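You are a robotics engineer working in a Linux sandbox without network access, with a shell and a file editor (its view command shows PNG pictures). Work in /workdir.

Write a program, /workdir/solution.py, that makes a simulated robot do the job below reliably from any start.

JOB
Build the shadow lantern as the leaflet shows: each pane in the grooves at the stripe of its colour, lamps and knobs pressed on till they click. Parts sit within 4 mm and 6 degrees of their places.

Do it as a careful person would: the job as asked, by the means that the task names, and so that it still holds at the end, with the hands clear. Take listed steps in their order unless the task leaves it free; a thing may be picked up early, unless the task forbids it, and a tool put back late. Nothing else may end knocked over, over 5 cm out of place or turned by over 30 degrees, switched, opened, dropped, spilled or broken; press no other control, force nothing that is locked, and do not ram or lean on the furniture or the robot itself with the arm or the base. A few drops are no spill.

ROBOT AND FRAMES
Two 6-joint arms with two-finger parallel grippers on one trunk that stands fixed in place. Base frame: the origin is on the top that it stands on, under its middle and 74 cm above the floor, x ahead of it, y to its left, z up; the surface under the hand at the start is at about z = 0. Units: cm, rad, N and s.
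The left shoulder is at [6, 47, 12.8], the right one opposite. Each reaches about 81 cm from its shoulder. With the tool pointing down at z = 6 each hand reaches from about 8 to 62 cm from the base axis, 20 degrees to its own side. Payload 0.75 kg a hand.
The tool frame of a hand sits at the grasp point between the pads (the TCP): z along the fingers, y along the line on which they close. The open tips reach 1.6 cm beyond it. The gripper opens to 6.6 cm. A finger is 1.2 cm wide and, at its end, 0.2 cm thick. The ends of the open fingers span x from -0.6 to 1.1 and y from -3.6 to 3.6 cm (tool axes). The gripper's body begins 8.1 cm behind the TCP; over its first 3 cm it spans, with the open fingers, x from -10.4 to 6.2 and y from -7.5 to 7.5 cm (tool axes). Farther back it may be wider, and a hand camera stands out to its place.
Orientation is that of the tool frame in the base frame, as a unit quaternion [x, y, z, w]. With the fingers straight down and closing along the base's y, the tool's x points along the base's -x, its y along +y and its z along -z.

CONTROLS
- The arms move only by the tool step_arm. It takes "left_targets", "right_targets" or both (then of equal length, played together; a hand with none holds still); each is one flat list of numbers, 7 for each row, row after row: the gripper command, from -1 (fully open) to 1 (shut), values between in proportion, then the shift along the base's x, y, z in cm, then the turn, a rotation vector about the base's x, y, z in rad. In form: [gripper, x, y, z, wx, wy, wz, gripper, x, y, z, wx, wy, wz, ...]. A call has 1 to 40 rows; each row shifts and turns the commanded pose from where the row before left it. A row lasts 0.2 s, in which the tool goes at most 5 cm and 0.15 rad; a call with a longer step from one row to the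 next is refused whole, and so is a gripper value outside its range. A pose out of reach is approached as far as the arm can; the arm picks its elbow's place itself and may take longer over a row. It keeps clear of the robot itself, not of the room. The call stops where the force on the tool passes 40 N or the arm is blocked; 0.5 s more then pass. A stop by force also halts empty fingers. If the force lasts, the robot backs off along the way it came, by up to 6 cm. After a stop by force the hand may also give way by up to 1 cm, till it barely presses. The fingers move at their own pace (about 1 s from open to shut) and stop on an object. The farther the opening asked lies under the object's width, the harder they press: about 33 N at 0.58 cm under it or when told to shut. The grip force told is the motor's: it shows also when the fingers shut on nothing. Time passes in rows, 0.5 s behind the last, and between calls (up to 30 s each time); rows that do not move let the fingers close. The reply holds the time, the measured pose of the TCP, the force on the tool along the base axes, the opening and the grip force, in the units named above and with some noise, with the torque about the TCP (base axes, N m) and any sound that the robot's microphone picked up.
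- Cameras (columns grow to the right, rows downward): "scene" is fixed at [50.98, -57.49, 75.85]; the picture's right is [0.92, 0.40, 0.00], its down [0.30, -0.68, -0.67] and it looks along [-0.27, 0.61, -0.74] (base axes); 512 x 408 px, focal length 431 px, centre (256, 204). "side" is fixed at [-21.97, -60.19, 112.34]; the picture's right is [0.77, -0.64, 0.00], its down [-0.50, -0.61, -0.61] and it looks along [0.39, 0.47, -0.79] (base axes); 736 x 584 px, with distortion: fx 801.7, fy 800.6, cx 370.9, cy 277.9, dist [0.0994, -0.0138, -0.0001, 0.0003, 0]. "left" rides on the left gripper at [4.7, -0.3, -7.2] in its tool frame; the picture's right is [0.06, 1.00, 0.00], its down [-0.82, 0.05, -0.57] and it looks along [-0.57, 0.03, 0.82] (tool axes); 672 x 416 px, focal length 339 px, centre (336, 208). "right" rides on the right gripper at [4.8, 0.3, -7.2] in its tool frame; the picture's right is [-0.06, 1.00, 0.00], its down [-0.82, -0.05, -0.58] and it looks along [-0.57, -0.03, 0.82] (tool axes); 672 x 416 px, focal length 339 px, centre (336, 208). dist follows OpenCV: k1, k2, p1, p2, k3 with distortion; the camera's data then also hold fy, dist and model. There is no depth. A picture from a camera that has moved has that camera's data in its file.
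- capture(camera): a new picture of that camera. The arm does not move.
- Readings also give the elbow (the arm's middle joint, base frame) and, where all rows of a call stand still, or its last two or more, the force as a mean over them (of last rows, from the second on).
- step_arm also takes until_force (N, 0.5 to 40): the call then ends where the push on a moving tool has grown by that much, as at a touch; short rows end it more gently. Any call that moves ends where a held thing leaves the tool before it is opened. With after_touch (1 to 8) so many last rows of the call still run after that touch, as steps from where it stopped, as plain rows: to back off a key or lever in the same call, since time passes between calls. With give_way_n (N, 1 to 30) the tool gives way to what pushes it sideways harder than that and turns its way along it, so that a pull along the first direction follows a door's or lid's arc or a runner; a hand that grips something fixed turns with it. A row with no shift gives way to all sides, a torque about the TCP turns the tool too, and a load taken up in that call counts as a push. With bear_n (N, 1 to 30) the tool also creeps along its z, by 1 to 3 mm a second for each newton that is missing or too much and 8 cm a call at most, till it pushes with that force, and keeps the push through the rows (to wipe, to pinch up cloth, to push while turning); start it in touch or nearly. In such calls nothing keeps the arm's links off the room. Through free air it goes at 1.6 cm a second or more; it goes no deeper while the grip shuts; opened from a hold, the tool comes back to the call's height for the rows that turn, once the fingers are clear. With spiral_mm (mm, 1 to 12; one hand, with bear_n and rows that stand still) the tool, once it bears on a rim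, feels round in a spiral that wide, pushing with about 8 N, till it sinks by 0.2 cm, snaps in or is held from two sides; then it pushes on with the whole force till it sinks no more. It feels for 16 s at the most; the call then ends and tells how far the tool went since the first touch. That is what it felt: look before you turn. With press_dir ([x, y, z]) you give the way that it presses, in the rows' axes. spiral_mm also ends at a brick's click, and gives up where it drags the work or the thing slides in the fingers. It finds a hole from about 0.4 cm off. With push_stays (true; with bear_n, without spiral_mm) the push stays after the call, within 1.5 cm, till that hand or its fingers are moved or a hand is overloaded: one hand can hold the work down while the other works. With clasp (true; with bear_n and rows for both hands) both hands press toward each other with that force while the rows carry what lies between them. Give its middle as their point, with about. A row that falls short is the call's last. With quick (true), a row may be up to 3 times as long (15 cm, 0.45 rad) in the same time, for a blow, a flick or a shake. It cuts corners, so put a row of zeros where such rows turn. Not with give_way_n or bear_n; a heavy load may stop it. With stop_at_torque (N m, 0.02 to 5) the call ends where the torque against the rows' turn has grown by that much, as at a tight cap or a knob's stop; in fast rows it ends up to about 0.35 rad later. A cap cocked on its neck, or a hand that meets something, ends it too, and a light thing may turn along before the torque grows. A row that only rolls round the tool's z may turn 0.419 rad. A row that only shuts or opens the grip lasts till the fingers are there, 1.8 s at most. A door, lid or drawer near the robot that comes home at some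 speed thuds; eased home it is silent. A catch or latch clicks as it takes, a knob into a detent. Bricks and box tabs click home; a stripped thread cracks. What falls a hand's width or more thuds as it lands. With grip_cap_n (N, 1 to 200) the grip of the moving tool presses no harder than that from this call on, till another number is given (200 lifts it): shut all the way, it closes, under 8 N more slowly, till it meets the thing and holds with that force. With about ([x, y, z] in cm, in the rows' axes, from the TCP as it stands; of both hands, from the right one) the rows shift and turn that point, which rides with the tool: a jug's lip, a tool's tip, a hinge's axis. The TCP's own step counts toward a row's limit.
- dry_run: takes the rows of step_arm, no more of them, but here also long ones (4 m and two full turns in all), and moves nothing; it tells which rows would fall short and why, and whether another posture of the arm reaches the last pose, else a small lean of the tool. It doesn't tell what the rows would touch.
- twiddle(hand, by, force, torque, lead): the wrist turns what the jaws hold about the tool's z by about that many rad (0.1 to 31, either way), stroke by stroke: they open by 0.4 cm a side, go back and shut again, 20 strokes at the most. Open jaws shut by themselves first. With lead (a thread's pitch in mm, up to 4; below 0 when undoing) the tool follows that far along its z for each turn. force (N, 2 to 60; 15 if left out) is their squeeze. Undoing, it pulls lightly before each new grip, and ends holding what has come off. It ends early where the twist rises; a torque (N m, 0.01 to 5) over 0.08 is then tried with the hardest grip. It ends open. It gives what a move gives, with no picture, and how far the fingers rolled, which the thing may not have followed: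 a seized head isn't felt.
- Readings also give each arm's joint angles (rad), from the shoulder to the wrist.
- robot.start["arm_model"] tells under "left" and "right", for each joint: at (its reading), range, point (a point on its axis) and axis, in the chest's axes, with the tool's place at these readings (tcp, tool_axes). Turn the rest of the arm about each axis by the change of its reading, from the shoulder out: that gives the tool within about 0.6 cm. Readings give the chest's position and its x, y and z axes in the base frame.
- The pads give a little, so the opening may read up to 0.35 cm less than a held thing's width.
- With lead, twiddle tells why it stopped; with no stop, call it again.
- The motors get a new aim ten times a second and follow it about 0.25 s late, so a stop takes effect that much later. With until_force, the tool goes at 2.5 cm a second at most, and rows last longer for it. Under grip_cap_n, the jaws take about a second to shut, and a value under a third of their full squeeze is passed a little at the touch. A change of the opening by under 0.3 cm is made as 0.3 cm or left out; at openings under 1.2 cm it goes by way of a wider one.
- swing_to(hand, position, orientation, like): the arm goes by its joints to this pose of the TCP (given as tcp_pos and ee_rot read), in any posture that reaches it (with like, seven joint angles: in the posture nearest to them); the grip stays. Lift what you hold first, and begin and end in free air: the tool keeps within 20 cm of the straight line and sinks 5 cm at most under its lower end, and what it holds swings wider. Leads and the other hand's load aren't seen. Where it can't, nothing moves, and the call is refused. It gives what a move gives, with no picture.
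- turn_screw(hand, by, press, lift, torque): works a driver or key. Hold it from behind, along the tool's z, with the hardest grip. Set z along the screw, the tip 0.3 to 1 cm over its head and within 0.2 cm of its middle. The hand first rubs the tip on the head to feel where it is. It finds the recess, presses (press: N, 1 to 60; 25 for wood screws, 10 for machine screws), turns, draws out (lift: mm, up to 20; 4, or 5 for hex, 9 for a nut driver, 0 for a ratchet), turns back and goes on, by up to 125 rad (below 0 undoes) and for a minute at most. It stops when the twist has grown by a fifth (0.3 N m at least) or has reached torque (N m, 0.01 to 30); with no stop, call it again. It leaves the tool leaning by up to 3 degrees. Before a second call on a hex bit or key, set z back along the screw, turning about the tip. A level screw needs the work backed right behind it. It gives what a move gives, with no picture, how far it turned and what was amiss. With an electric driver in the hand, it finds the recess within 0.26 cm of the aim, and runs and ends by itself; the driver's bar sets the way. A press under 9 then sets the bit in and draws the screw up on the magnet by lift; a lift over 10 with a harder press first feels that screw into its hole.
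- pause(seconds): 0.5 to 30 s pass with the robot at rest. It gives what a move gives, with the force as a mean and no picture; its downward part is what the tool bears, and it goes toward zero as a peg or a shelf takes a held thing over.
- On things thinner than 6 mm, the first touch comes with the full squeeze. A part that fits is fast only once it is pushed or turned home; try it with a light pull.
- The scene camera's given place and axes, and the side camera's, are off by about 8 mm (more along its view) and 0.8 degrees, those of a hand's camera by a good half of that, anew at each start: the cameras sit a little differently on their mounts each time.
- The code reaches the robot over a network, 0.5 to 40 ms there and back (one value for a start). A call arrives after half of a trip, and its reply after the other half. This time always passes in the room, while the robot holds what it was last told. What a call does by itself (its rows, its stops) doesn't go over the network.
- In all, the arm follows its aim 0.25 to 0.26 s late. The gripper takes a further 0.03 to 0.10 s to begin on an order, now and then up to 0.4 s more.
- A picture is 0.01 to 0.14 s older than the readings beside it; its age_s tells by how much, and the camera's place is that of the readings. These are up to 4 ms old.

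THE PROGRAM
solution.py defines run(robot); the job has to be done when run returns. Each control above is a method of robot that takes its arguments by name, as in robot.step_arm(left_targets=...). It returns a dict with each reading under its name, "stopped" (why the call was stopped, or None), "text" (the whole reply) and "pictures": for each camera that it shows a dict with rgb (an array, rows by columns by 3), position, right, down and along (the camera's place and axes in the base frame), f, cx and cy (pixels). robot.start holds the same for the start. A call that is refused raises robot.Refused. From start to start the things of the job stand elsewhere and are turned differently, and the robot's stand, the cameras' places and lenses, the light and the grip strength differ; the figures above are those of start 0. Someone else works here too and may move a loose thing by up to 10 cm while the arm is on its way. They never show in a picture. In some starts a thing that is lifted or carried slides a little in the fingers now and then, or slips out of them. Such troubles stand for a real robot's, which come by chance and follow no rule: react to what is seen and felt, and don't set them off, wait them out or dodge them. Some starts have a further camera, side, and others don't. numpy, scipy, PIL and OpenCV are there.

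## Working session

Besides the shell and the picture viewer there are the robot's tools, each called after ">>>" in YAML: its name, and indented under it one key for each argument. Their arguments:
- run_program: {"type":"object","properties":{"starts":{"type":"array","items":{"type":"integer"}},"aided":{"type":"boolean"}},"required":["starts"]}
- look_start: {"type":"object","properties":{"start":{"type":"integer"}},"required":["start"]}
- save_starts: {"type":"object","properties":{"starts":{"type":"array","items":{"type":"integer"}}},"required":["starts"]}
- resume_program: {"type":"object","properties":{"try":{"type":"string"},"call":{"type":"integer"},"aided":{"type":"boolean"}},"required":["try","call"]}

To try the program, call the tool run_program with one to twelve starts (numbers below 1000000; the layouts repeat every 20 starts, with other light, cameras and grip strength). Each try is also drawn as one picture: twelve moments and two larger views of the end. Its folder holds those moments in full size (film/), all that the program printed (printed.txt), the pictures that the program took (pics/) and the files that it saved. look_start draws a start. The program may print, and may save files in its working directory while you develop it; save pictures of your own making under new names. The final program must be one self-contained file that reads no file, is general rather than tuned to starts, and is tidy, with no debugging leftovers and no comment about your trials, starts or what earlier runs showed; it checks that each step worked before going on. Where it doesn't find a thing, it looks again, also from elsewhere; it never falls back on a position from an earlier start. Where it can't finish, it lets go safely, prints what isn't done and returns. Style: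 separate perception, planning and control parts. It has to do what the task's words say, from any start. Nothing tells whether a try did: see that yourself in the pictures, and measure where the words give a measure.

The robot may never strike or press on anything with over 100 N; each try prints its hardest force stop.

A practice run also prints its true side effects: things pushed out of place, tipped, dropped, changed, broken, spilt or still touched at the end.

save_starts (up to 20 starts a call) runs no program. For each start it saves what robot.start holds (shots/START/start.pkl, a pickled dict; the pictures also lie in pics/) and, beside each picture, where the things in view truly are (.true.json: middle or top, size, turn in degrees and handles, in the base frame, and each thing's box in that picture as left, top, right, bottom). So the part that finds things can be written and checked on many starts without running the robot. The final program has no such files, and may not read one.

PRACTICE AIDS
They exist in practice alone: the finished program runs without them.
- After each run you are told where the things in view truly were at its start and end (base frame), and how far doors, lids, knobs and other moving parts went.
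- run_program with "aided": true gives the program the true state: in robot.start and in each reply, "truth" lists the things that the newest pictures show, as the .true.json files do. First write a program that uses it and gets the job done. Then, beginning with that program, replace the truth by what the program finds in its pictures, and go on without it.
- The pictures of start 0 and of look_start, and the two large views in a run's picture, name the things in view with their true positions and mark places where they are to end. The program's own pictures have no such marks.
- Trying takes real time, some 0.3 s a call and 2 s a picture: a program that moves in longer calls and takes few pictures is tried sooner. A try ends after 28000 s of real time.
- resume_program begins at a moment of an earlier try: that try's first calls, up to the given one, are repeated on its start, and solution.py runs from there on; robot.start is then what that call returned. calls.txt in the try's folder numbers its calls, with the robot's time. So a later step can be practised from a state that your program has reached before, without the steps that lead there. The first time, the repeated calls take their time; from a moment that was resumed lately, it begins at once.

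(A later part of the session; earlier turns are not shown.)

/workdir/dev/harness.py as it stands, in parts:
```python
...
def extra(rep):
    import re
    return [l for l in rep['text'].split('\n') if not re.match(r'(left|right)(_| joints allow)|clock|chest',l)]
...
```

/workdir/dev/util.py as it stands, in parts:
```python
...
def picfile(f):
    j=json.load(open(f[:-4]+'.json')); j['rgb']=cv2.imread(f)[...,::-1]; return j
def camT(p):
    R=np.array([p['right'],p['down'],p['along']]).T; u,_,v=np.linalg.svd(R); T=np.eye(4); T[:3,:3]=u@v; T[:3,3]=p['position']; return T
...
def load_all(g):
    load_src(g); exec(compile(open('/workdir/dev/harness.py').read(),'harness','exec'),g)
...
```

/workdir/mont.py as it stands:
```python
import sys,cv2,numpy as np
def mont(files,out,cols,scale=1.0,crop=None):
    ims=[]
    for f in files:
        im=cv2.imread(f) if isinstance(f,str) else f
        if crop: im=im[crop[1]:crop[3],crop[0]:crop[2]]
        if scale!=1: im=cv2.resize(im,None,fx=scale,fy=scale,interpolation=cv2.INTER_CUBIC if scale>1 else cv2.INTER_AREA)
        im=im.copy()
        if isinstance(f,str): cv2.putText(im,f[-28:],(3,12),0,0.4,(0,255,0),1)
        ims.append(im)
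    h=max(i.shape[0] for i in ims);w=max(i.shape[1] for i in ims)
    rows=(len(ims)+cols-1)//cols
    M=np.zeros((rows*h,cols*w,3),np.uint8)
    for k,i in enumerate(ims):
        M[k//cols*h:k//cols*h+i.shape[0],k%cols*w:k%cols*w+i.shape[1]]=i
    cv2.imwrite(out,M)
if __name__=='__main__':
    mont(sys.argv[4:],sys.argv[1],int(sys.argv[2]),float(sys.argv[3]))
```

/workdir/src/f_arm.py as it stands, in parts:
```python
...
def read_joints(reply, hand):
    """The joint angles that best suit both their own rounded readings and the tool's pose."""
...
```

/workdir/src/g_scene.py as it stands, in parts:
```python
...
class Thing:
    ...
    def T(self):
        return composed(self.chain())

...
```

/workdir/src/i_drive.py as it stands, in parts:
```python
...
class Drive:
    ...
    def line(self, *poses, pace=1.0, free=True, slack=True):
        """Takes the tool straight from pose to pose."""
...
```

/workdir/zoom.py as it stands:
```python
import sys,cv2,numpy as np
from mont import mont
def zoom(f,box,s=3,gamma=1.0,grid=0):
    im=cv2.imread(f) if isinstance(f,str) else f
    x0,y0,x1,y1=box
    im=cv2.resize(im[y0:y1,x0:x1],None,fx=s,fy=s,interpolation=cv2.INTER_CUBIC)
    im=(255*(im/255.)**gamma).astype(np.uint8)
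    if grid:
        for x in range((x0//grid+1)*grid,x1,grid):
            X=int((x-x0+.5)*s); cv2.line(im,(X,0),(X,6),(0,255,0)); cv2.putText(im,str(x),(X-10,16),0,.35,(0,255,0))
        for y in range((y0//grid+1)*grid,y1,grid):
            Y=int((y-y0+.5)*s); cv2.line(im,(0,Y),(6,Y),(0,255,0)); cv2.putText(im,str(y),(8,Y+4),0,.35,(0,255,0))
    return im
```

```bash
cd /workdir; cat dev/tailrun.sh; dev/tailrun.sh 025_start1 2 230; dev/tailrun.sh 025_start2 1 230
```

```text
#!/bin/bash
# last part's log of a try
f=runs/$1/out.txt; n=$(grep -n " cost " $f | tail -${2:-1} | head -1 | cut -d: -f1); tail -n +$n $f | grep -v -E '^\s+(File|~|\^|try:|for kind|self\.|raise )|Traceback' | sed -E 's/ +/ /g; s/\[ /[/g; s/ \]/]/g' | cut -c1-${3:-210}
lamp right tilt 10 cost 0.7 [1.76 0. 2.78]
 before grasp 0.9 52 [17.407 -23.057 1.805]
 grasp error [0.085 -0.048 -0.045 -0. 0.005 0.003]
 gap 1.26 error [0.09 -0.032 -0.055 -0. 0.004 0.002]
 look right [[0.59, 26.0], [0.94, 325.0]] doubt 0.067 grip [-0.133 -0.003 0.066 -0.002 -0.007 0.] off [0.7 -0.8 8.1 8.2 2.5 -1.4]
 look left [[0.88, 24.0], [0.95, 477.0]] doubt 0.047 grip [-0.117 0.001 0.037 -0.004 -0.006 0.001] off [0.9 -0.7 8.9 5. 4. -1.4]
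 == over call 43 clock 166.3 true [([21.6, -5.0, 6.0], [4.6, 7.4], -53.0, 1)] mine [20.892 -4.573 6.018] base [([19.8, -4.7, 1.9], -4.0)] [19.042 -4.384 -0.05] drag [2. 13. 6. 2. 1. 4.]
 peck 0 [0. 0.] hover [-0.7 -0.3 0.3]
 sink 0.22 [0.2 0.9 -2.4 4.6 -2. 0.3] F [-0.1 1.5 2.1]
 sink 0.54 [0.6 0.7 -5.8 5. -3.6 1.5] F [1.7 3.5 1.8]
 sink 0.93 [0.3 0.2 -8.3 -1.1 -1.8 0.2] F [-0.4 -0.3 5.]
 sink 1.27 [0.5 1. -8.5 3.1 -3.4 -0.7] F [-1.4 -3. 13.2]
 push 10 [0.4 1. -8.5 7.4 -5. 0.5] F [-0.3 0.9 11.8]
 push 15 [0.3 0.4 -8.5 4. -6.1 -0.6] F [0.3 -0.7 13.5]
 text ['heard: snap']
 push 20 [0.4 0.6 -9.6 5.1 -5.2 -0.7] F [1.8 2.6 15.3]
 confirm 0.86 88 [0.011 -0.012 0.113 0.001 0.003 0.]
 == done call 57 clock 184.4 true [([21.5, -4.9, 4.2], [2.8, 5.6], -53.0, 0)] mine [20.802 -4.533 4.225] base [([19.8, -4.8, 1.9], -4.0)] [19.025 -4.42 -0.048] drag [2. 13. 6. 4. 2. 4.]
lamp right tilt 10 cost 0.8 [-1.76 0. 2.78]
 before grasp 0.91 52 [17.389 -18.663 1.792]
 grasp error [0.098 -0.044 0.051 0.004 0.004 0.]
 gap 1.26 error [0.096 -0.043 0.044 0.004 0.004 0.]
 look right [[0.92, 28.0], [0.95, 342.0]] doubt 0.065 grip [-0.074 0.011 -0.232 -0.002 0.009 0.] off [-0.3 0.3 12.8 -3.7 9.9 1.4]
 look left [[0.3, 20.0], [0.9, 452.0]] doubt 0.076 grip [-0.074 0.011 -0.232 -0.002 0.009 0.] off [0.2 1.2 13.8 -3.6 9.9 1.4]
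 look left [[0.49, 19.0], [0.95, 411.0]] doubt 0.076 grip [-0.074 0.011 -0.232 -0.002 0.009 0.] off [0.2 1.5 14.2 -2.8 9.7 1.3]
 look left [[0.47, 19.0], [0.94, 411.0]] doubt 0.076 grip [-0.074 0.011 -0.232 -0.002 0.009 0.] off [0.2 1.5 14.2 -2.8 9.7 1.3]
 == over call 73 clock 216.7 true [([18.1, -4.5, 6.4], [4.9, 7.8], -74.0, 1)] mine [17.338 -4.159 6.54] base [([19.8, -4.8, 1.9], -4.0)] [19.054 -4.44 -0.064] drag [2. 13. 6. 3. 3. 4.]
 peck 0 [0. 0.] hover [0.4 2.6 1.1] hover [0.7 -0.6 -0.4]
 sink 0.22 [-0.9 -0.1 -1.7 0.9 1.3 -2.7] F [1.5 1.5 2.]
 sink 0.47 [-0.4 -0. -5.6 -4. -1. 1.2] F [-0.4 0.3 1.7]
 text ['heard: snap']
 sink 0.89 [-0.5 0.2 -7.5 0.3 -2.2 4.2] F [0.2 -1. 10.6]
 push 10 [-0.3 0.3 -7.6 1.4 -3.5 4.1] F [0.9 1.2 6.2]
 push 15 [-0.4 0.4 -7.5 2. -3.1 1.8] F [1.2 3.2 10.1]
 push 20 [-0.4 0.3 -7.6 1.6 -4.7 1.9] F [1.4 4.4 15.1]
 push 25 [-0.4 0.4 -7.7 2.7 -2.1 2.7] F [0.5 1.2 22.]
 push 30 [-0.4 0.4 -7.8 2.3 -1.7 3.2] F [-0.3 1.9 29.]
 push 35 [-0.5 0.5 -7.9 2.8 -1.4 8.4] F [1.9 5. 29.1]
 push 40 [-0.6 0.2 -8.1 2.9 -1.8 3.3] F [1.4 5.5 30.3]
 push 45 [-1.5 -0.3 -11.5 -3.9 1.5 10.] F [1.7 8.7 28.8]
<run_path>.Setback: the lamp does not click

lamp right tilt 10 cost 0.7 [-1.76 0. 2.78]
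 before grasp 0.89 52 [18.25 -18.851 1.805]
 grasp error [0.099 -0.057 -0.063 -0.006 0.002 0.004]
 gap 1.25 error [0.076 -0.047 -0.076 -0.006 0.001 0.004]
 look right [[0.71, 29.0], [0.95, 233.0]] doubt 0.057 grip [-0.032 0.009 -0.104 0.003 0.006 -0.001] off [-0.9 0.8 12.3 -2.8 2.3 2.1]
 look left [[0.63, 21.0], [0.89, 442.0]] doubt 0.046 grip [-0.102 0.007 0.02 0.003 0.017 -0.001] off [-0.1 0.7 11.5 -13.1 2.7 2.4]
 == over call 77 clock 224.2 true [([25.0, -5.4, 6.3], [4.9, 7.7], -25.0, 0)] mine [25.187 -5.34 6.265] base [([25.2, -3.8, 1.9], -95.0)] [25.341 -3.677 -0.069] drag [3. 14. 9. 2. 3. 2.]
 peck 0 [0. 0.] hover [0.4 -0. 1.2]
 sink 0.22 [-0.2 -1.5 -5.7 -0.2 -0.2 1.1] F [0. 0.7 1.8]
 sink 0.91 [0.3 -0.9 -8. -1.2 -1.2 -0.2] F [-4.5 -9.9 6.3]
 text ['heard: snap']
 sink 1.27 [0.4 -0.9 -9. 3.6 -1.3 -0.7] F [-2. -8.4 16.4]
 push 10 [0.5 -0.8 -9.1 6.5 -3.2 -0.9] F [-2. -3.3 12.2]
 push 15 [0.5 -0.8 -9.1 6. -4. -1.3] F [-1. -1.4 14.7]
 push 20 [0.5 -0.9 -9.1 5.6 -1.8 -3.] F [-0.4 -1.6 17.3]
 push 25 [0.5 -0.8 -9.1 4.8 -3.9 0.5] F [-1.5 -1.2 25.6]
 push 30 [0.5 -0.9 -9.2 4.8 -3.5 -0.2] F [0.2 0. 26.3]
 push 35 [0.5 -1. -9.4 5.1 -3.7 -0.9] F [1.4 2.3 30.6]
 push 40 [0.2 -1.6 -12.9 1.8 -4.4 2.7] F [1.1 2.4 29.2]
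 push 45 [0.1 -2.6 -16.5 -5.7 -1.1 0.9] F [3.9 5.3 29.6]
<run_path>.Setback: the lamp does not click
```

```bash
cd /workdir; dev/tailrun.sh 025_start3 1 230; dev/tailrun.sh 025_start4 2 230; cat dev/v1.py dev/util.py
```

```text
red pane right tilt 50 cost 4.5 [0. 4.91 2.4]
 before grasp 0.46 33 [29.733 -19.243 5.914]
<run_path>.Setback: the red pane is not where it was

post left tilt 25 cost 0.6 [-4.91 -4.91 0.6]
 before grasp 0.98 135 [39.642 25.387 8.143]
 grasp error [-0.036 0.044 0.033 0.005 0.003 0.001]
 gap 1.71 error [-0.044 0.017 0.016 0.004 0. -0.]
 look left [[0.9, 171.0], [1.0, 81.0]] doubt 0.104 grip [-0.089 0. 0.163 -0.003 0.018 -0.001] off [1.9 3.7 1.7 35.6 2.2 6.1]
 look right [[0.94, 239.0], [0.91, 436.0]] doubt 0.044 grip [-0.018 0.002 0.069 -0.005 0.006 -0.005] off [1.8 2.2 4.5 17.8 -1.1 11.1]
 look right [[0.96, 203.0], [0.9, 308.0]] doubt 0.038 grip [-0.011 0.005 0.064 -0.008 0.008 -0.009] off [2.3 1.6 6.8 15. -3.4 16.2]
 look right [[0.96, 237.0], [0.95, 409.0]] doubt 0.024 grip [-0.007 0.005 0.061 -0.009 0.008 -0.01] off [2.1 1.7 7.8 13.5 -5.3 18.1]
 == over call 49 clock 192.0 true [([24.0, -11.3, 10.5], [3.0, 17.9], 178.0, 1)] mine [24.185 -11.075 10.533] base [([19.1, -6.3, 1.9], -92.0)] [19.274 -6.022 -0.05] drag [3. 14. 6. 3. 3. 4.]
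 peck 0 [0. 0.] hover [1.8 -0.1 -1.9] hover [1.1 0.9 0.9] hover [-0.1 0.3 -0.1]
 sink 0.22 [0.1 -0.2 -1.6 -2.4 -0.6 -3.1] F [0.2 -1.7 1.3]
 sink 0.46 [-0. -0.5 -4.9 -2.3 1. 1.8] F [0.8 -3.3 1.2]
 sink 0.79 [0.1 -0.5 -4.9 -2.4 1. 1.9] F [-1.4 3.1 -0.7]
 sink 0.79 [-0. -0.5 -4.9 -2.3 1. 1.8] F [-0.2 -2.6 -0.4]
 peck 1 [-0. 0.] hover [1. -0.7 -0.5] hover [-0. -0.1 1.4]
 sink 0.22 [0.7 -1.4 0.5 -5.7 -2.4 -0.9] F [2.5 -5.5 5.9]
 look left [[0.91, 170.0], [0.84, 6.0]] doubt 0.095 grip [-0.061 0.006 0.129 -0.008 0.021 -0.01] off [-0.6 1. 10.1 10.5 1.5 -7.]
 look right [[0.97, 232.0], [0.94, 421.0]] doubt 0.035 grip [-0.049 0.007 0.11 -0.009 0.011 -0.011] off [-0.4 -0. 10. -0.4 1.6 -4.3]
 peck 2 [0. -0.4] hover [-0.9 0.2 -0.5]
 sink 0.22 [0.2 -1. -0.9 -2.3 -1.1 -0.2] F [1.6 -4.7 1.3]
 sink 0.39 [0.4 -1.4 -1.2 -3.8 -1.5 0.3] F [1.2 -3.3 0.4]
 peck 3 [0.4 0.5] hover [-0. -1. 2.1] hover [-0.9 -1.1 0.3] hover [0.4 0. 0.6]
 sink 0.22 [1.4 -0.2 0.8 -2.3 -3.2 0.4] F [0.6 -3.6 2.3]
 sink 0.22 [1.4 -0.2 0.8 -2.4 -2.8 1.] F [0.8 -3. 1.8]
 look left [[0.91, 170.0], [0.95, 29.0]] doubt 0.095 grip [-0.087 0.007 0.166 -0.009 0.025 -0.011] off [0.4 3.4 9. 18.9 1.8 0.8]
 look right [[0.97, 239.0], [0.93, 423.0]] doubt 0.032 grip [-0.065 0.007 0.13 -0.009 0.012 -0.011] off [0.5 2.5 9.1 5.4 2. 2.3]
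 peck 4 [-0.8 -0.1] hover [0.5 1.1 -0.5] hover [-1. 0.4 -1.7] hover [0.4 -1. 2.5] hover [0.3 -0.1 -1.2]
 sink 0.22 [-0.1 -1. -2.5 -2.9 -4.1 0.8] F [2.4 -5.3 1.7]
 sink 0.55 [-0. -0.8 -5.7 -2.5 -4.9 0.6] F [2.6 -6.3 1.7]
 sink 0.91 [-0.2 -0.4 -11.2 -2.5 -4.3 0.8] F [1.1 -5.5 1.8]
 sink 1.79 [-0.5 -1.9 -16.8 -8.7 -3.1 3.5] F [0.4 -3.4 6.8]
 sink 2.05 [-0.4 -2.3 -16.8 -10.1 -3.3 4.] F [1.1 -3.9 6.6]
 confirm 0.94 389 [0.014 0.039 0.074 0.004 0.002 0.001]
 == done call 88 clock 244.8 true [([23.8, -11.4, 8.1], [0.6, 15.5], 177.0, 0)] mine [24.005 -11.194 8.036] base [([19.1, -6.4, 1.9], -92.0)] [19.259 -6.042 -0.035] drag [3. 13. 6. 1. 3. 5.]
post left tilt 20 cost 0.3 [-4.91 4.91 0.6]
 text ['the right upper arm leant on something, up to 25 N']
 before grasp 1.0 135 [39.613 10.396 8.12]
 grasp error [0.063 -0.201 0.024 -0.002 0. 0.]
 gap 1.71 error [0.039 -0.187 -0.01 -0.002 -0. 0.002]
 look left [[0.92, 192.0], [1.0, 113.0]] doubt 0.086 grip [-0.177 -0.002 0. -0.019 0. 0.006] off [1.5 -0.7 10.1 0.7 -18.9 -1.8]
 look right [[0.98, 202.0], [0.9, 365.0]] doubt 0.038 grip [-0.191 -0.002 0.02 -0.019 0.005 0.007] off [1.9 -0.6 10.8 4.8 -19.9 -0.5]
 look right [[0.97, 233.0], [0.95, 336.0]] doubt 0.032 grip [-0.199 -0.005 0.035 -0.017 0.008 0.011] off [2.1 -0.9 12.7 3.8 -18.6 -4.8]
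 text ['the right upper arm leant on something, up to 103 N', 'hardest press of base, trunk or arm so far: 101 N', 'stops so far: 1', 'stopped in row 12 (right hand): the arm was blocked (upper arm on something outside); the comma
 for a, b in zip([self.arm.q, *path], path)], True)
<run_path>.Setback: the right arm was stopped (stopped in row 12 (right hand): the arm was blocked (upper arm on something outside); the commanded pose is now the measured one)

from util import *; load_all(globals())
# v1.py RUN CALL [n] : overlay of the state dumped at CALL on the last n pictures before it
def shots_at(run,call,n):
    r=Replay(run); job,plan=load_state(f'runs/{run}/s{call}.pkl',r); sc=job.scene; first=int(re.search(r'call (\d+)',open(f'runs/{run}/out.txt').read()).group(1))
    off=0 if r.log[0][1]!='x' and len(r.log)>=call and os.path.exists(f'runs/{run}/pics/000_left.png') else None
    caps=[i for i in sorted(r.file) if i<call][-n:]; shots=[]
    for i in caps:
        j=i
        while r.log[j][1]=='capture': j-=1
        for a in sc.arms.values(): a.read(r.log[j][3])
        r.k=i; cam=r.log[i][2]['camera']; shots.append(sc.photograph(sc.arms[cam]))
    return job,plan,shots
def crop(shot,fit,p,half,s):
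    u=shot.project(p); u=np.clip(u,half,shot.size-half); return overlay(shot,fit,s,(u[0]-half,u[1]-half,u[0]+half,u[1]+half))
if __name__=='__main__':
    job,plan,shots=shots_at(sys.argv[1],int(sys.argv[2]),int(sys.argv[3])); sc=job.scene
    sc.stage(shots,job.subjects(plan)); fit=Fit(sc.belief,shots,(2,)); sc.belief.revert()
    for s in shots: s.freeze()
    half=int(sys.argv[4]) if len(sys.argv)>4 else 160
    mont([crop(s,fit,plan.part.middle,half,320/half) for s in shots],'v/a.png',2)
import sys,glob,json,pickle,re,os
import numpy as np, cv2
np.set_printoptions(linewidth=200,suppress=True,precision=3)
sys.path[:0]=['/workdir/dev','/workdir']
from mont import mont
from zoom import zoom
def load_src(g,upto='z'):
    for f in sorted(glob.glob('/workdir/src/*.py')):
        if os.path.basename(f)[0]<=upto: exec(compile(open(f).read(),f,'exec'),g)
def picfile(f):
    j=json.load(open(f[:-4]+'.json')); j['rgb']=cv2.imread(f)[...,::-1]; return j
def camT(p):
    R=np.array([p['right'],p['down'],p['along']]).T; u,_,v=np.linalg.svd(R); T=np.eye(4); T[:3,:3]=u@v; T[:3,3]=p['position']; return T
def sub(f,a,b,n=1):
    s=open(f).read(); assert a in s,(f,a); open(f,'w').write(s.replace(a,b) if n==0 else s.replace(a,b,n))
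def overlay(shot,fit,s=2,box=None,gamma=.7,hull=False):
    im=cv2.resize(shot.rgb[...,::-1].astype(np.uint8),None,fx=s,fy=s,interpolation=cv2.INTER_CUBIC); im=(255*(im/255.)**gamma).astype(np.uint8)
    for c in (fit.contours if hasattr(fit,'contours') else fit):
        if c.shot is not shot: continue
        T=shot.placed[c.item]; px=shot.pixels(c.points@T[:3,:3].T+T[:3,3])
        for u,h in zip(px,c.hits()):
            cv2.circle(im,(int((u[0]+.5)*s*8-4),int((u[1]+.5)*s*8-4)),7,(0,255,0) if h>.3 else (255,0,255),-1,cv2.LINE_AA,3)
    if box is not None: im=im[max(0,int(box[1]*s)):int(box[3]*s),max(0,int(box[0]*s)):int(box[2]*s)]
    return im
class Replay:
    """serves a logged try: exact=True call by call, else the readings just before each next picture"""
    Refused=Exception
    def __init__(s,run,exact=False,first=0):
        s.dir=glob.glob(f'/workdir/runs/{run}')[0]; s.start,s.log=pickle.load(open(s.dir+'/log.pkl','rb')); s.k=first; s.exact=exact
        s.files=sorted(f for f in glob.glob(s.dir+'/pics/*.png') if not os.path.basename(f).startswith('000_'))
        caps=[i for i,e in enumerate(s.log) if e[1]=='capture']; s.file=dict(zip(caps,s.files[len(s.files)-len(caps):])); s.truth=s.start.get('truth')
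    def nextcap(s):
        while s.log[s.k][1]!='capture': s.k+=1
    def step_arm(s,**kw):
        if s.exact: s.k+=1; return s.log[s.k-1][3]
        j=s.k
        while j<len(s.log) and s.log[j][1]!='capture': j+=1
        while s.log[j-1][1]=='capture': j-=1
        return s.log[j-1][3]
    def capture(s,camera):
        s.nextcap(); rep=s.log[s.k][3]; assert camera in rep['pictures'],('camera differs',s.k)
        p=dict(rep['pictures'][camera]); p['rgb']=cv2.imread(s.file[s.k])[...,::-1]; s.k+=1; s.lastfile=s.file[s.k-1]
        return dict(rep,pictures={camera:p})
def load_all(g):
    load_src(g); exec(compile(open('/workdir/dev/harness.py').read(),'harness','exec'),g)
def plot(panels,out='v/a.png',cols=3,W=440,H=340):
    """panels: list of (title,[(x,y,line),...])"""
    ims=[]; C=[(0,0,220),(220,0,0),(0,150,0),(0,150,220),(200,0,200),(0,0,0),(150,150,0)]
    for title,series in panels:
        im=np.full((H,W,3),255,np.uint8); X=np.concatenate([np.ravel(s[0]) for s in series]); Y=np.concatenate([np.ravel(s[1]) for s in series])
        lo=np.array([X.min(),Y.min()],float); hi=np.array([X.max(),Y.max()],float); m=(hi-lo)*.04+1e-9; lo-=m; hi+=m
        f=lambda x,y:(int(40+(x-lo[0])/(hi[0]-lo[0])*(W-45)),int(H-20-(y-lo[1])/(hi[1]-lo[1])*(H-35)))
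        for k in (0,1):
            st=10**np.floor(np.log10((hi[k]-lo[k])/2.5)); st*=1 if (hi[k]-lo[k])/st<10 else 2 if (hi[k]-lo[k])/st<18 else 5
            for v in np.arange(np.ceil(lo[k]/st),hi[k]/st)*st:
                a,b=(f(v,lo[1]),f(v,hi[1])) if k==0 else (f(lo[0],v),f(hi[0],v)); cv2.line(im,a,b,(225,225,225))
                cv2.putText(im,'%g'%round(v,6),(a[0]-10,H-5) if k==0 else (0,a[1]+4),0,.38,(0,0,0))
        for s,c in zip(series,C*9):
            P=[f(x,y) for x,y in zip(np.ravel(s[0]),np.ravel(s[1]))]
            for p in P: cv2.circle(im,p,2,c,-1)
            if len(s)>2 and s[2]:
                for p,q in zip(P,P[1:]): cv2.line(im,p,q,c,1,cv2.LINE_AA)
        cv2.putText(im,title,(45,12),0,.45,(0,0,0)); ims.append(im)
    mont(ims,out,cols)
def fused(rep,h,g):
    T=g['read_pose'](rep,h); j=np.delete(rep[h+'_joint angles'],2)*((-1,1,1,-1,1,-1) if h=='left' else 1); F=g['forward'](h,j); J=g['jacobian'](h,j,F[:3,3])
    w=np.array([100]*3+[1000]*3); r=np.r_[T[:3,3]-F[:3,3],g['rotvec'](T[:3,:3]@F[:3,:3].T)]
    A=J*w[:,None]; return j+np.linalg.solve(A.T@A+np.eye(6)/.00055**2,A.T@(r*w))
```

```bash
cd /workdir; cat dev/calls.py; grep -n "text" runs/025_start4/out.txt | cut -c1-400; ls runs/025_start4 runs/025_start4/film; cat > dev/j1.py <<'E'
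from util import *; load_all(globals())
st,log=pickle.load(open(f'runs/{sys.argv[1]}/log.pkl','rb'))
for n,name,kw,r in log[int(sys.argv[2]):int(sys.argv[3])]:
    if name!='step_arm': continue
    h='left' if 'left_targets' in kw else 'right'
    if len(sys.argv)>4 and h!=sys.argv[4]: continue
    print(n,h,len(kw[h+'_targets'])//7,read_joints(r,h).round(2),r[h+'_tcp_pos'],r[h+'_elbow'],extra(r))
E
python3 dev/j1.py 025_start4 30 200 right | cut -c1-300
```

```text
from util import *; load_src(globals())
# calls.py RUN first last : readings call by call
st,log=pickle.load(open(glob.glob(f'runs/{sys.argv[1]}')[0]+'/log.pkl','rb'))
for n,name,kw,rep in log[int(sys.argv[2])-1:int(sys.argv[3])]:
    if name=='capture': print(n,'capture',kw['camera']); continue
    h='left' if 'left_targets' in kw else 'right'; rows=np.reshape(kw.get(h+'_targets',[0]*7),(-1,7))
    ex=[l for l in rep['text'].split('\n') if not re.match(r'(left|right|clock|chest)',l)]
    print(n,h[0],len(rows),'d',rows[:,1:4].sum(0).round(2),'p',rep[h+'_tcp_pos'],'F',rep[h+'_ft_force'],'T',rep[h+'_ft_torque'],'gap',rep[h+'_finger_gap'],rep[h+'_finger_force'],rep['stopped'] or '',ex or '')
64:      text ['the right upper arm leant on something, up to 25 N']
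71:      text ['the right upper arm leant on something, up to 103 N', 'hardest press of base, trunk or arm so far: 101 N', 'stops so far: 1', 'stopped in row 12 (right hand): the arm was blocked (upper arm on something outside); the commanded pose is now the measured one']
runs/025_start4:
calls.txt
film
film.png
log.pkl
out.txt
pics
printed.txt
s49.pkl
s88.pkl
solution.py

runs/025_start4/film:
00_0s.png
01_17s.png
02_33s.png
03_81s.png
04_94s.png
05_110s.png
06_149s.png
07_175s.png
08_199s.png
09_234s.png
10_269s.png
11_293s.png
31 right 4 [ 1.33 -0.93  2.27 -0.08  1.32  0.11] [11.75, -29.86, 24.83] [1.11, -66.9, 35.52] []
42 right 27 [ 1.78 -0.07  2.47 -1.2   0.86  2.16] [13.66, -15.85, 7.55] [5.2, -43.09, 43.1] []
44 right 40 [ 0.55 -0.13  1.71  0.09  1.47 -0.73] [33.94, -27.79, 23.25] [7.81, -45.91, 43.32] []
45 right 18 [ 0.59  0.43  1.33  0.38  1.68 -2.01] [36.57, -17.61, 14.02] [20.89, -36.98, 37.6] []
47 right 40 [ 1.34 -0.64  2.55 -0.78  0.85  1.18] [21.82, -26.05, 15.87] [3.01, -59.69, 40.5] []
48 right 15 [ 1.48 -0.21  2.62 -1.51  0.44  1.99] [17.41, -16.69, 7.36] [5.91, -47.6, 43.4] []
89 right 25 [ 1.32 -0.9   2.24 -0.14  1.35  0.18] [13.14, -30.2, 25.12] [1.11, -66.08, 36.2] ['the right upper arm leant on something, up to 25 N']
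100 right 30 [ 0.73  0.08  1.8   0.42  1.46 -1.9 ] [25.44, -18.54, 15.24] [12.08, -41.51, 42.3] []
102 right 40 [ 1.67 -0.74  2.6  -0.75  0.97  1.22] [15.11, -25.69, 15.59] [7.6, -62.83, 38.92] []
103 right 15 [ 1.79 -0.33  2.7  -1.39  0.5   1.92] [9.07, -17.84, 7.76] [6.9, -50.9, 43.08] []
105 right 40 [ 2.28 -0.84  2.62 -1.03  1.23  1.63] [8.05, -24.65, 20.23] [17.98, -60.81, 37.31] ['the right upper arm leant on something, up to 103 N', 'hardest press of base, trunk or arm so far: 101 N', 'stops so far: 1', 'stopped in row 12 (right hand): the arm was blocked (upper arm on something
```

View /workdir/runs/025_start4/film.png

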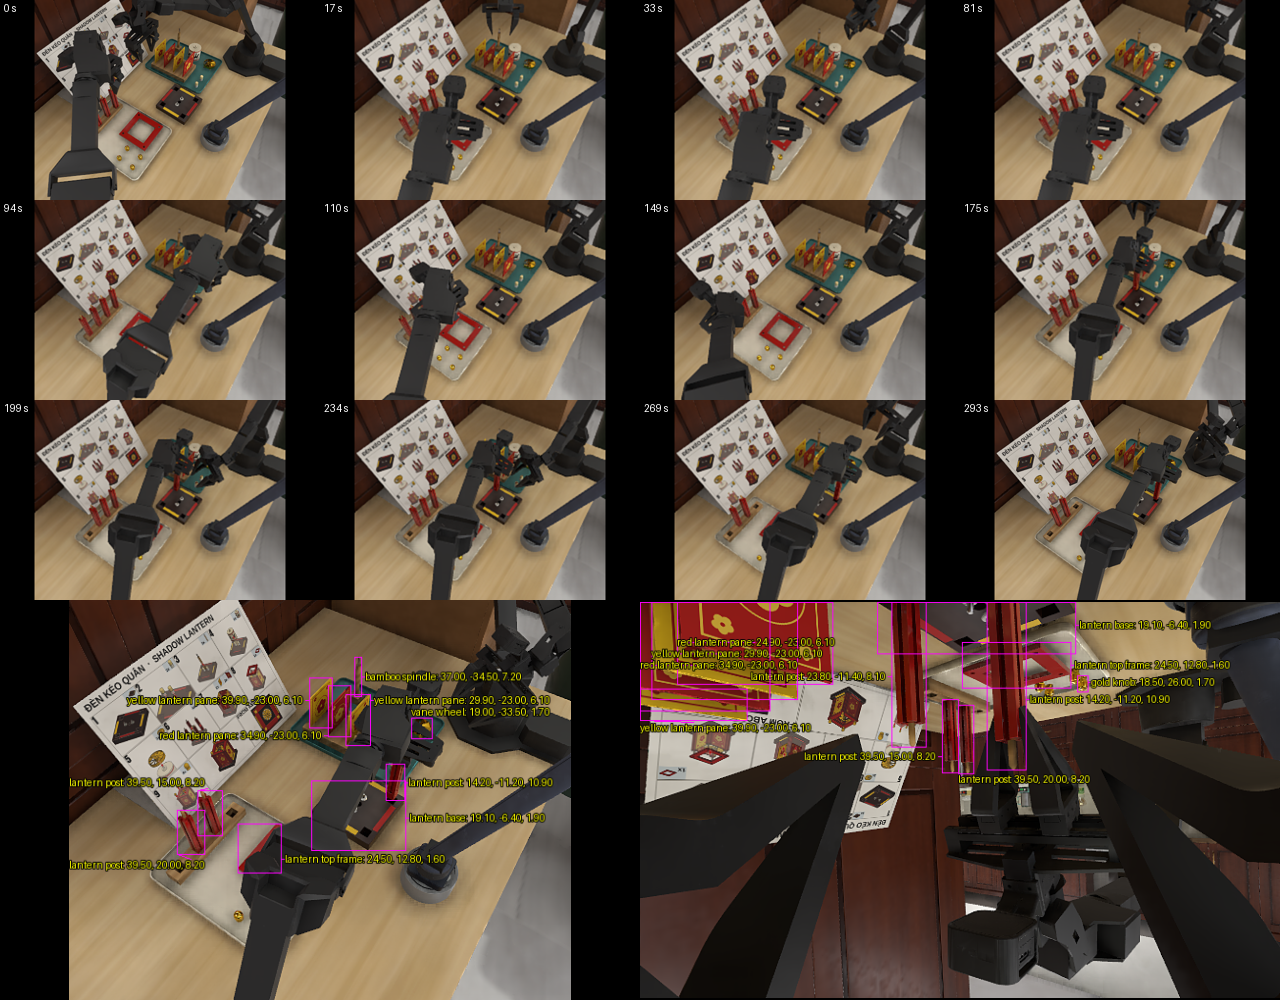

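```bash
cd /workdir; ls shots | head -50; ls shots/4/pics; python3 - <<'E'
import sys; sys.path[:0]=['dev','.']
import cv2,glob
from mont import mont
fs=sorted(glob.glob('shots/4/pics/*.png')); print(fs)
mont([cv2.imread(f) for f in fs]+[cv2.imread('runs/025_start4/film/11_293s.png')],'v/a.png',2)
E
cat runs/025_start4/printed.txt | cut -c1-600 | head
```

```text
0
1
10
11
12
13
14
15
16
17
18
19
2
3
4
5
6
7
8
9
000_left.json
000_left.png
000_left.true.json
000_right.json
000_right.png
000_right.true.json
000_scene.json
000_scene.png
000_scene.true.json
000_side.json
000_side.png
000_side.true.json
['shots/4/pics/000_left.png', 'shots/4/pics/000_right.png', 'shots/4/pics/000_scene.png', 'shots/4/pics/000_side.png']
time 447.77976751327515
```

View /workdir/v/a.png

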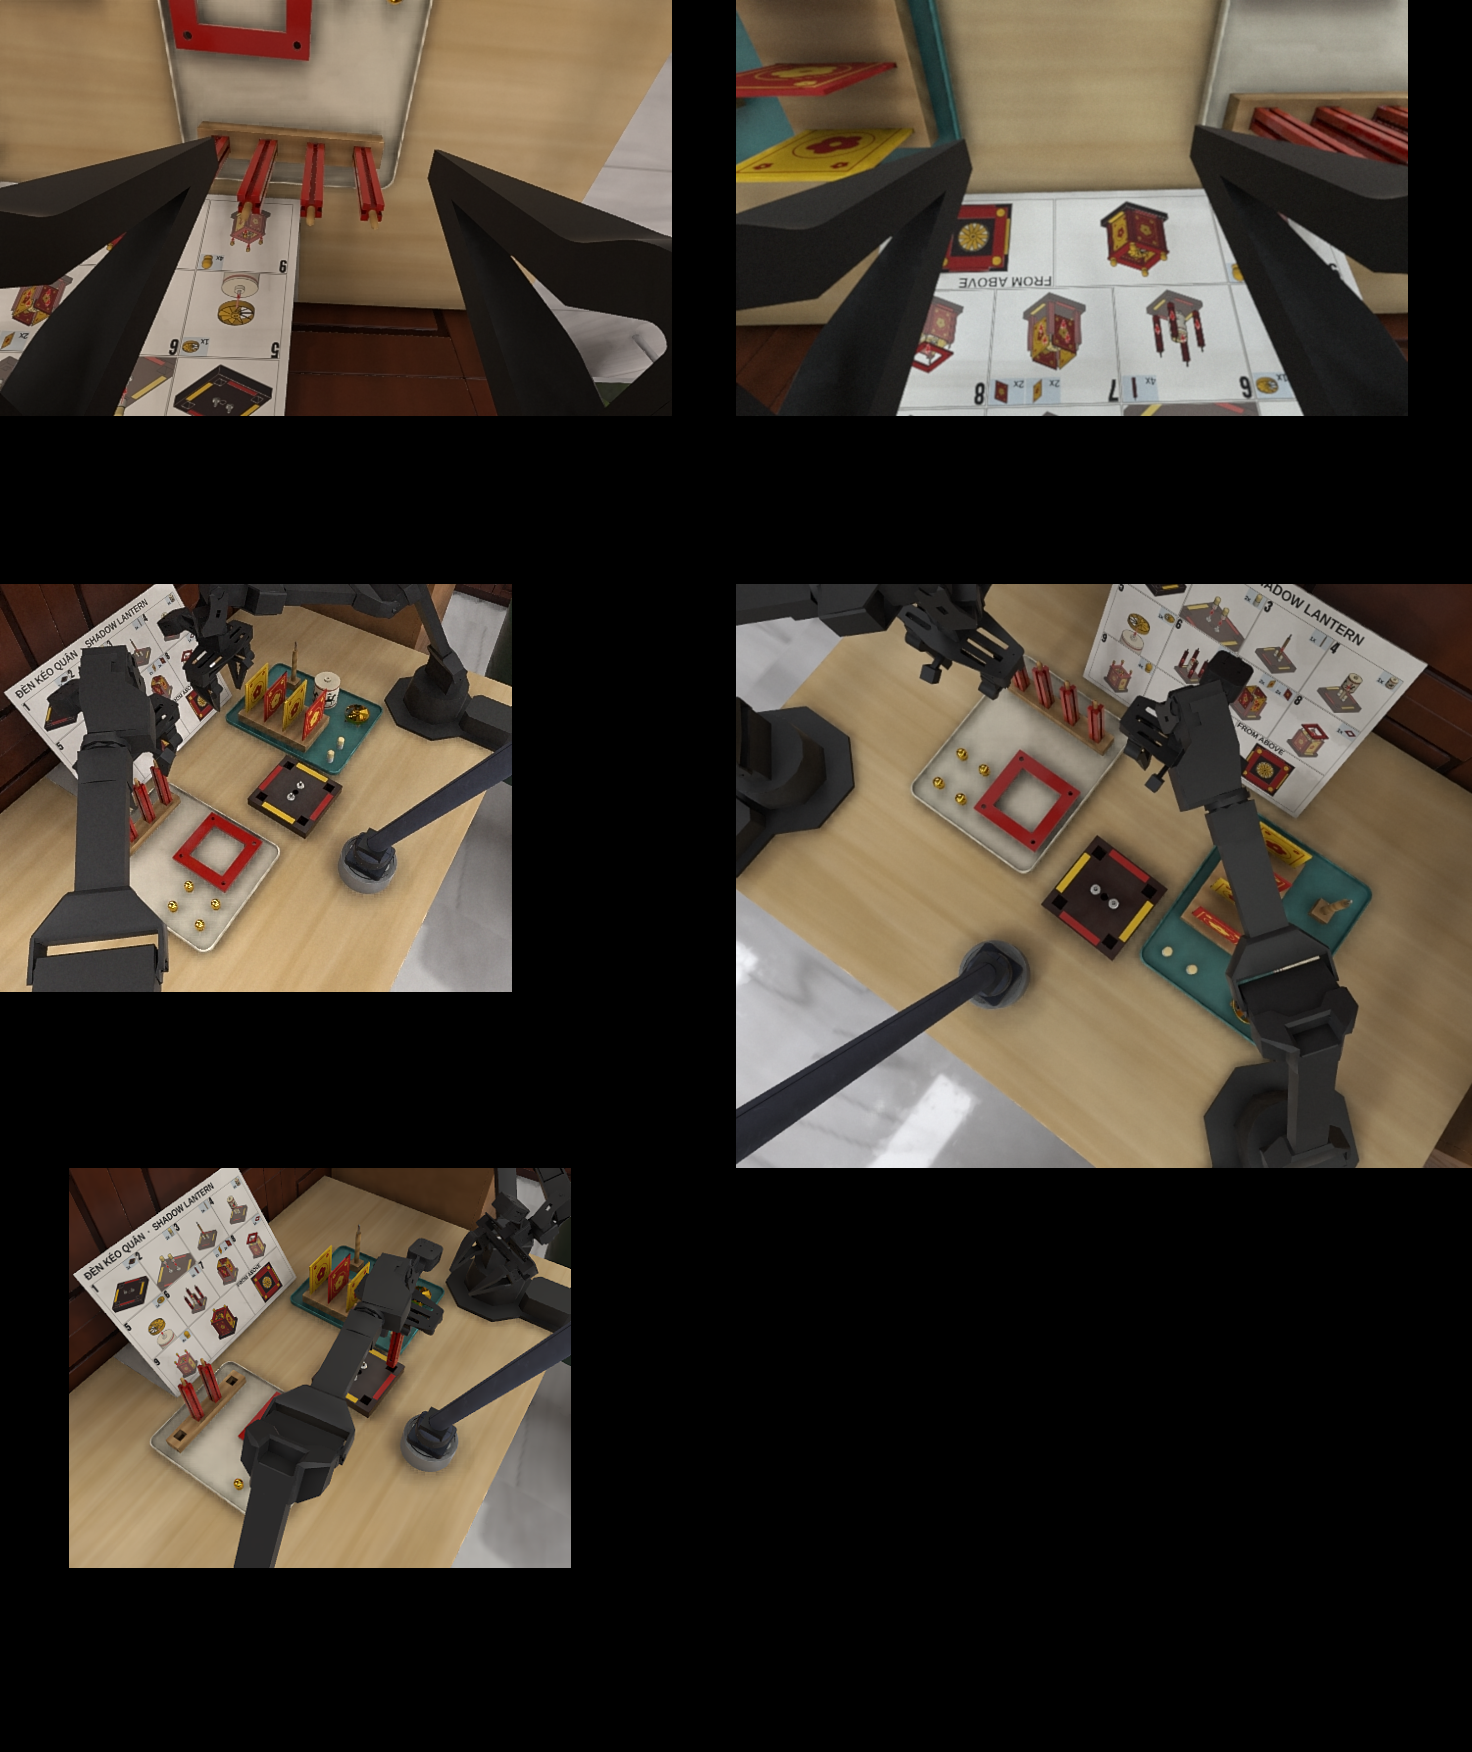

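```bash
cd /workdir; cat > dev/r1.py <<'E'
from util import *
ims=[]
for s in range(20):
    p=picfile(f'shots/{s}/pics/000_scene.png'); T=camT(p); im=p['rgb'][...,::-1].copy()
    def px(P):
        c=(np.array(P,float)-T[:3,3])@T[:3,:3]; return tuple(int(v) for v in c[:2]/c[2]*p['f']+[p['cx'],p['cy']])
    for y in (-65,65): 
        for x in range(-20,60,2):
            c=(np.array([x,y,0.])-T[:3,3])@T[:3,:3]
            if c[2]>5: cv2.circle(im,px((x,y,0)),2,(0,255,0) if x else (255,0,0),-1)
    for y in range(-66,66,3): cv2.circle(im,px((-15,y,0)),2,(0,255,255),-1)
    cv2.putText(im,str(s),(5,25),0,.9,(0,255,0),2); ims.append(cv2.resize(im,None,fx=.75,fy=.75,interpolation=cv2.INTER_AREA))
mont(ims,'v/a.png',5)
E
python3 dev/r1.py
```

```text
(no output)
```

View /workdir/v/a.png

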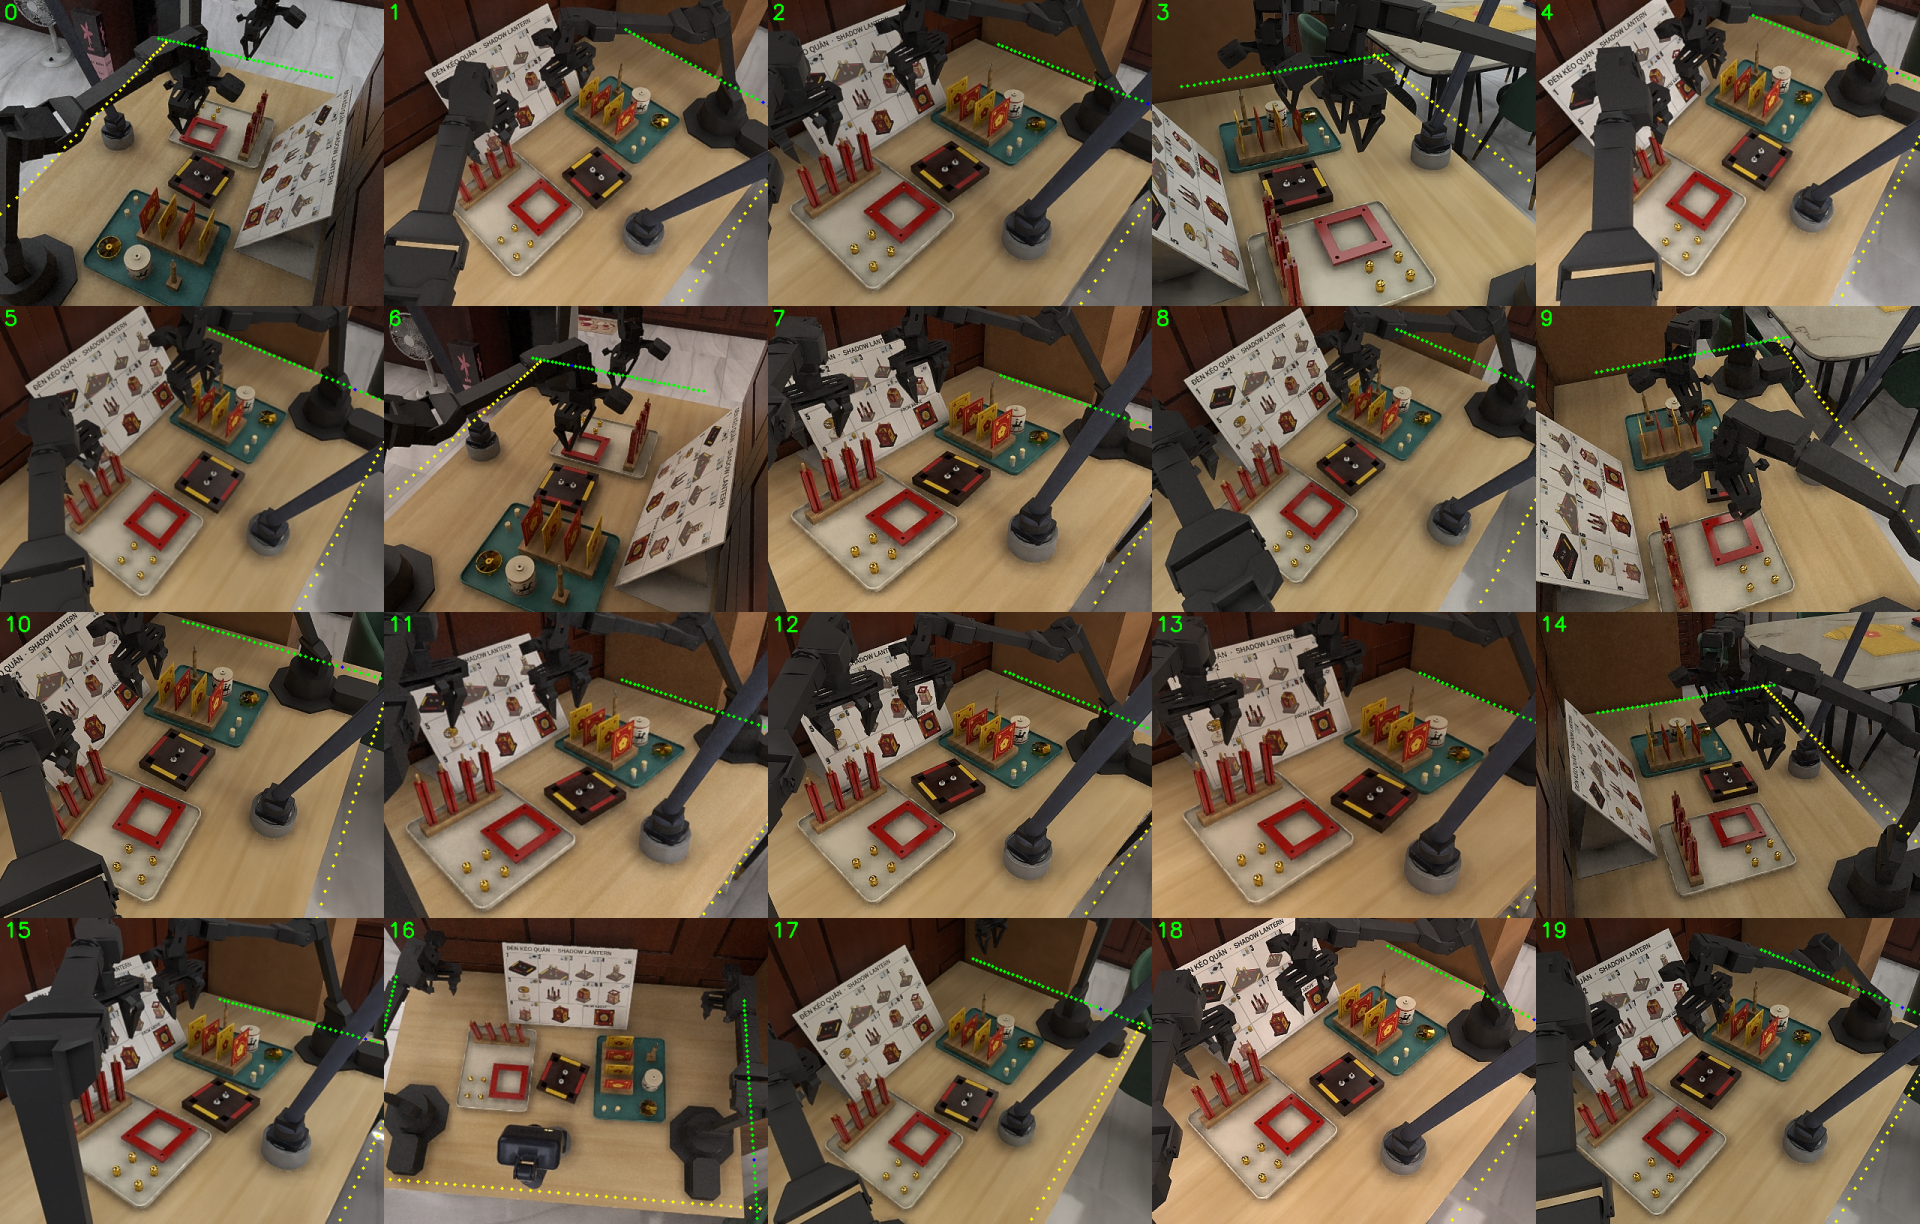

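```bash
cd /workdir; cat > dev/r2.py <<'E'
from util import *
ims=[]
xs=np.arange(-25,60,.25); ys=np.arange(-50,-85,-.25)
for s in range(20):
  if s in (0,6): continue
  for cam in ('scene',):
    p=picfile(f'shots/{s}/pics/000_{cam}.png'); T=camT(p); im=p['rgb'][...,::-1].copy()
    X,Y=np.meshgrid(xs,ys); P=np.dstack([X,Y,0*X]); c=(P-T[:3,3])@T[:3,:3]; u=(c[...,:2]/c[...,2:]*p['f']+[p['cx'],p['cy']]).astype(np.float32)
    o=cv2.remap(im,u[...,0],u[...,1],cv2.INTER_CUBIC); o=(255*(o/255.)**.7).astype(np.uint8); o=cv2.resize(o,None,fx=1.4,fy=1.4)
    for y in (-60,-65,-70): cv2.line(o,(0,int((-50-y)*5.6)),(30,int((-50-y)*5.6)),(0,255,0)); cv2.line(o,(440,int((-50-y)*5.6)),(476,int((-50-y)*5.6)),(0,255,0))
    for x in (0,10,20): cv2.line(o,(int((x+25)*5.6),0),(int((x+25)*5.6),200),(0,255,255))
    cv2.putText(o,'%d (%.0f %.0f)'%(s,*T[:2,3]),(5,20),0,.6,(0,255,0),2); ims.append(o)
mont(ims,'v/a.png',4)
E
python3 dev/r2.py
```

```text
(no output)
```

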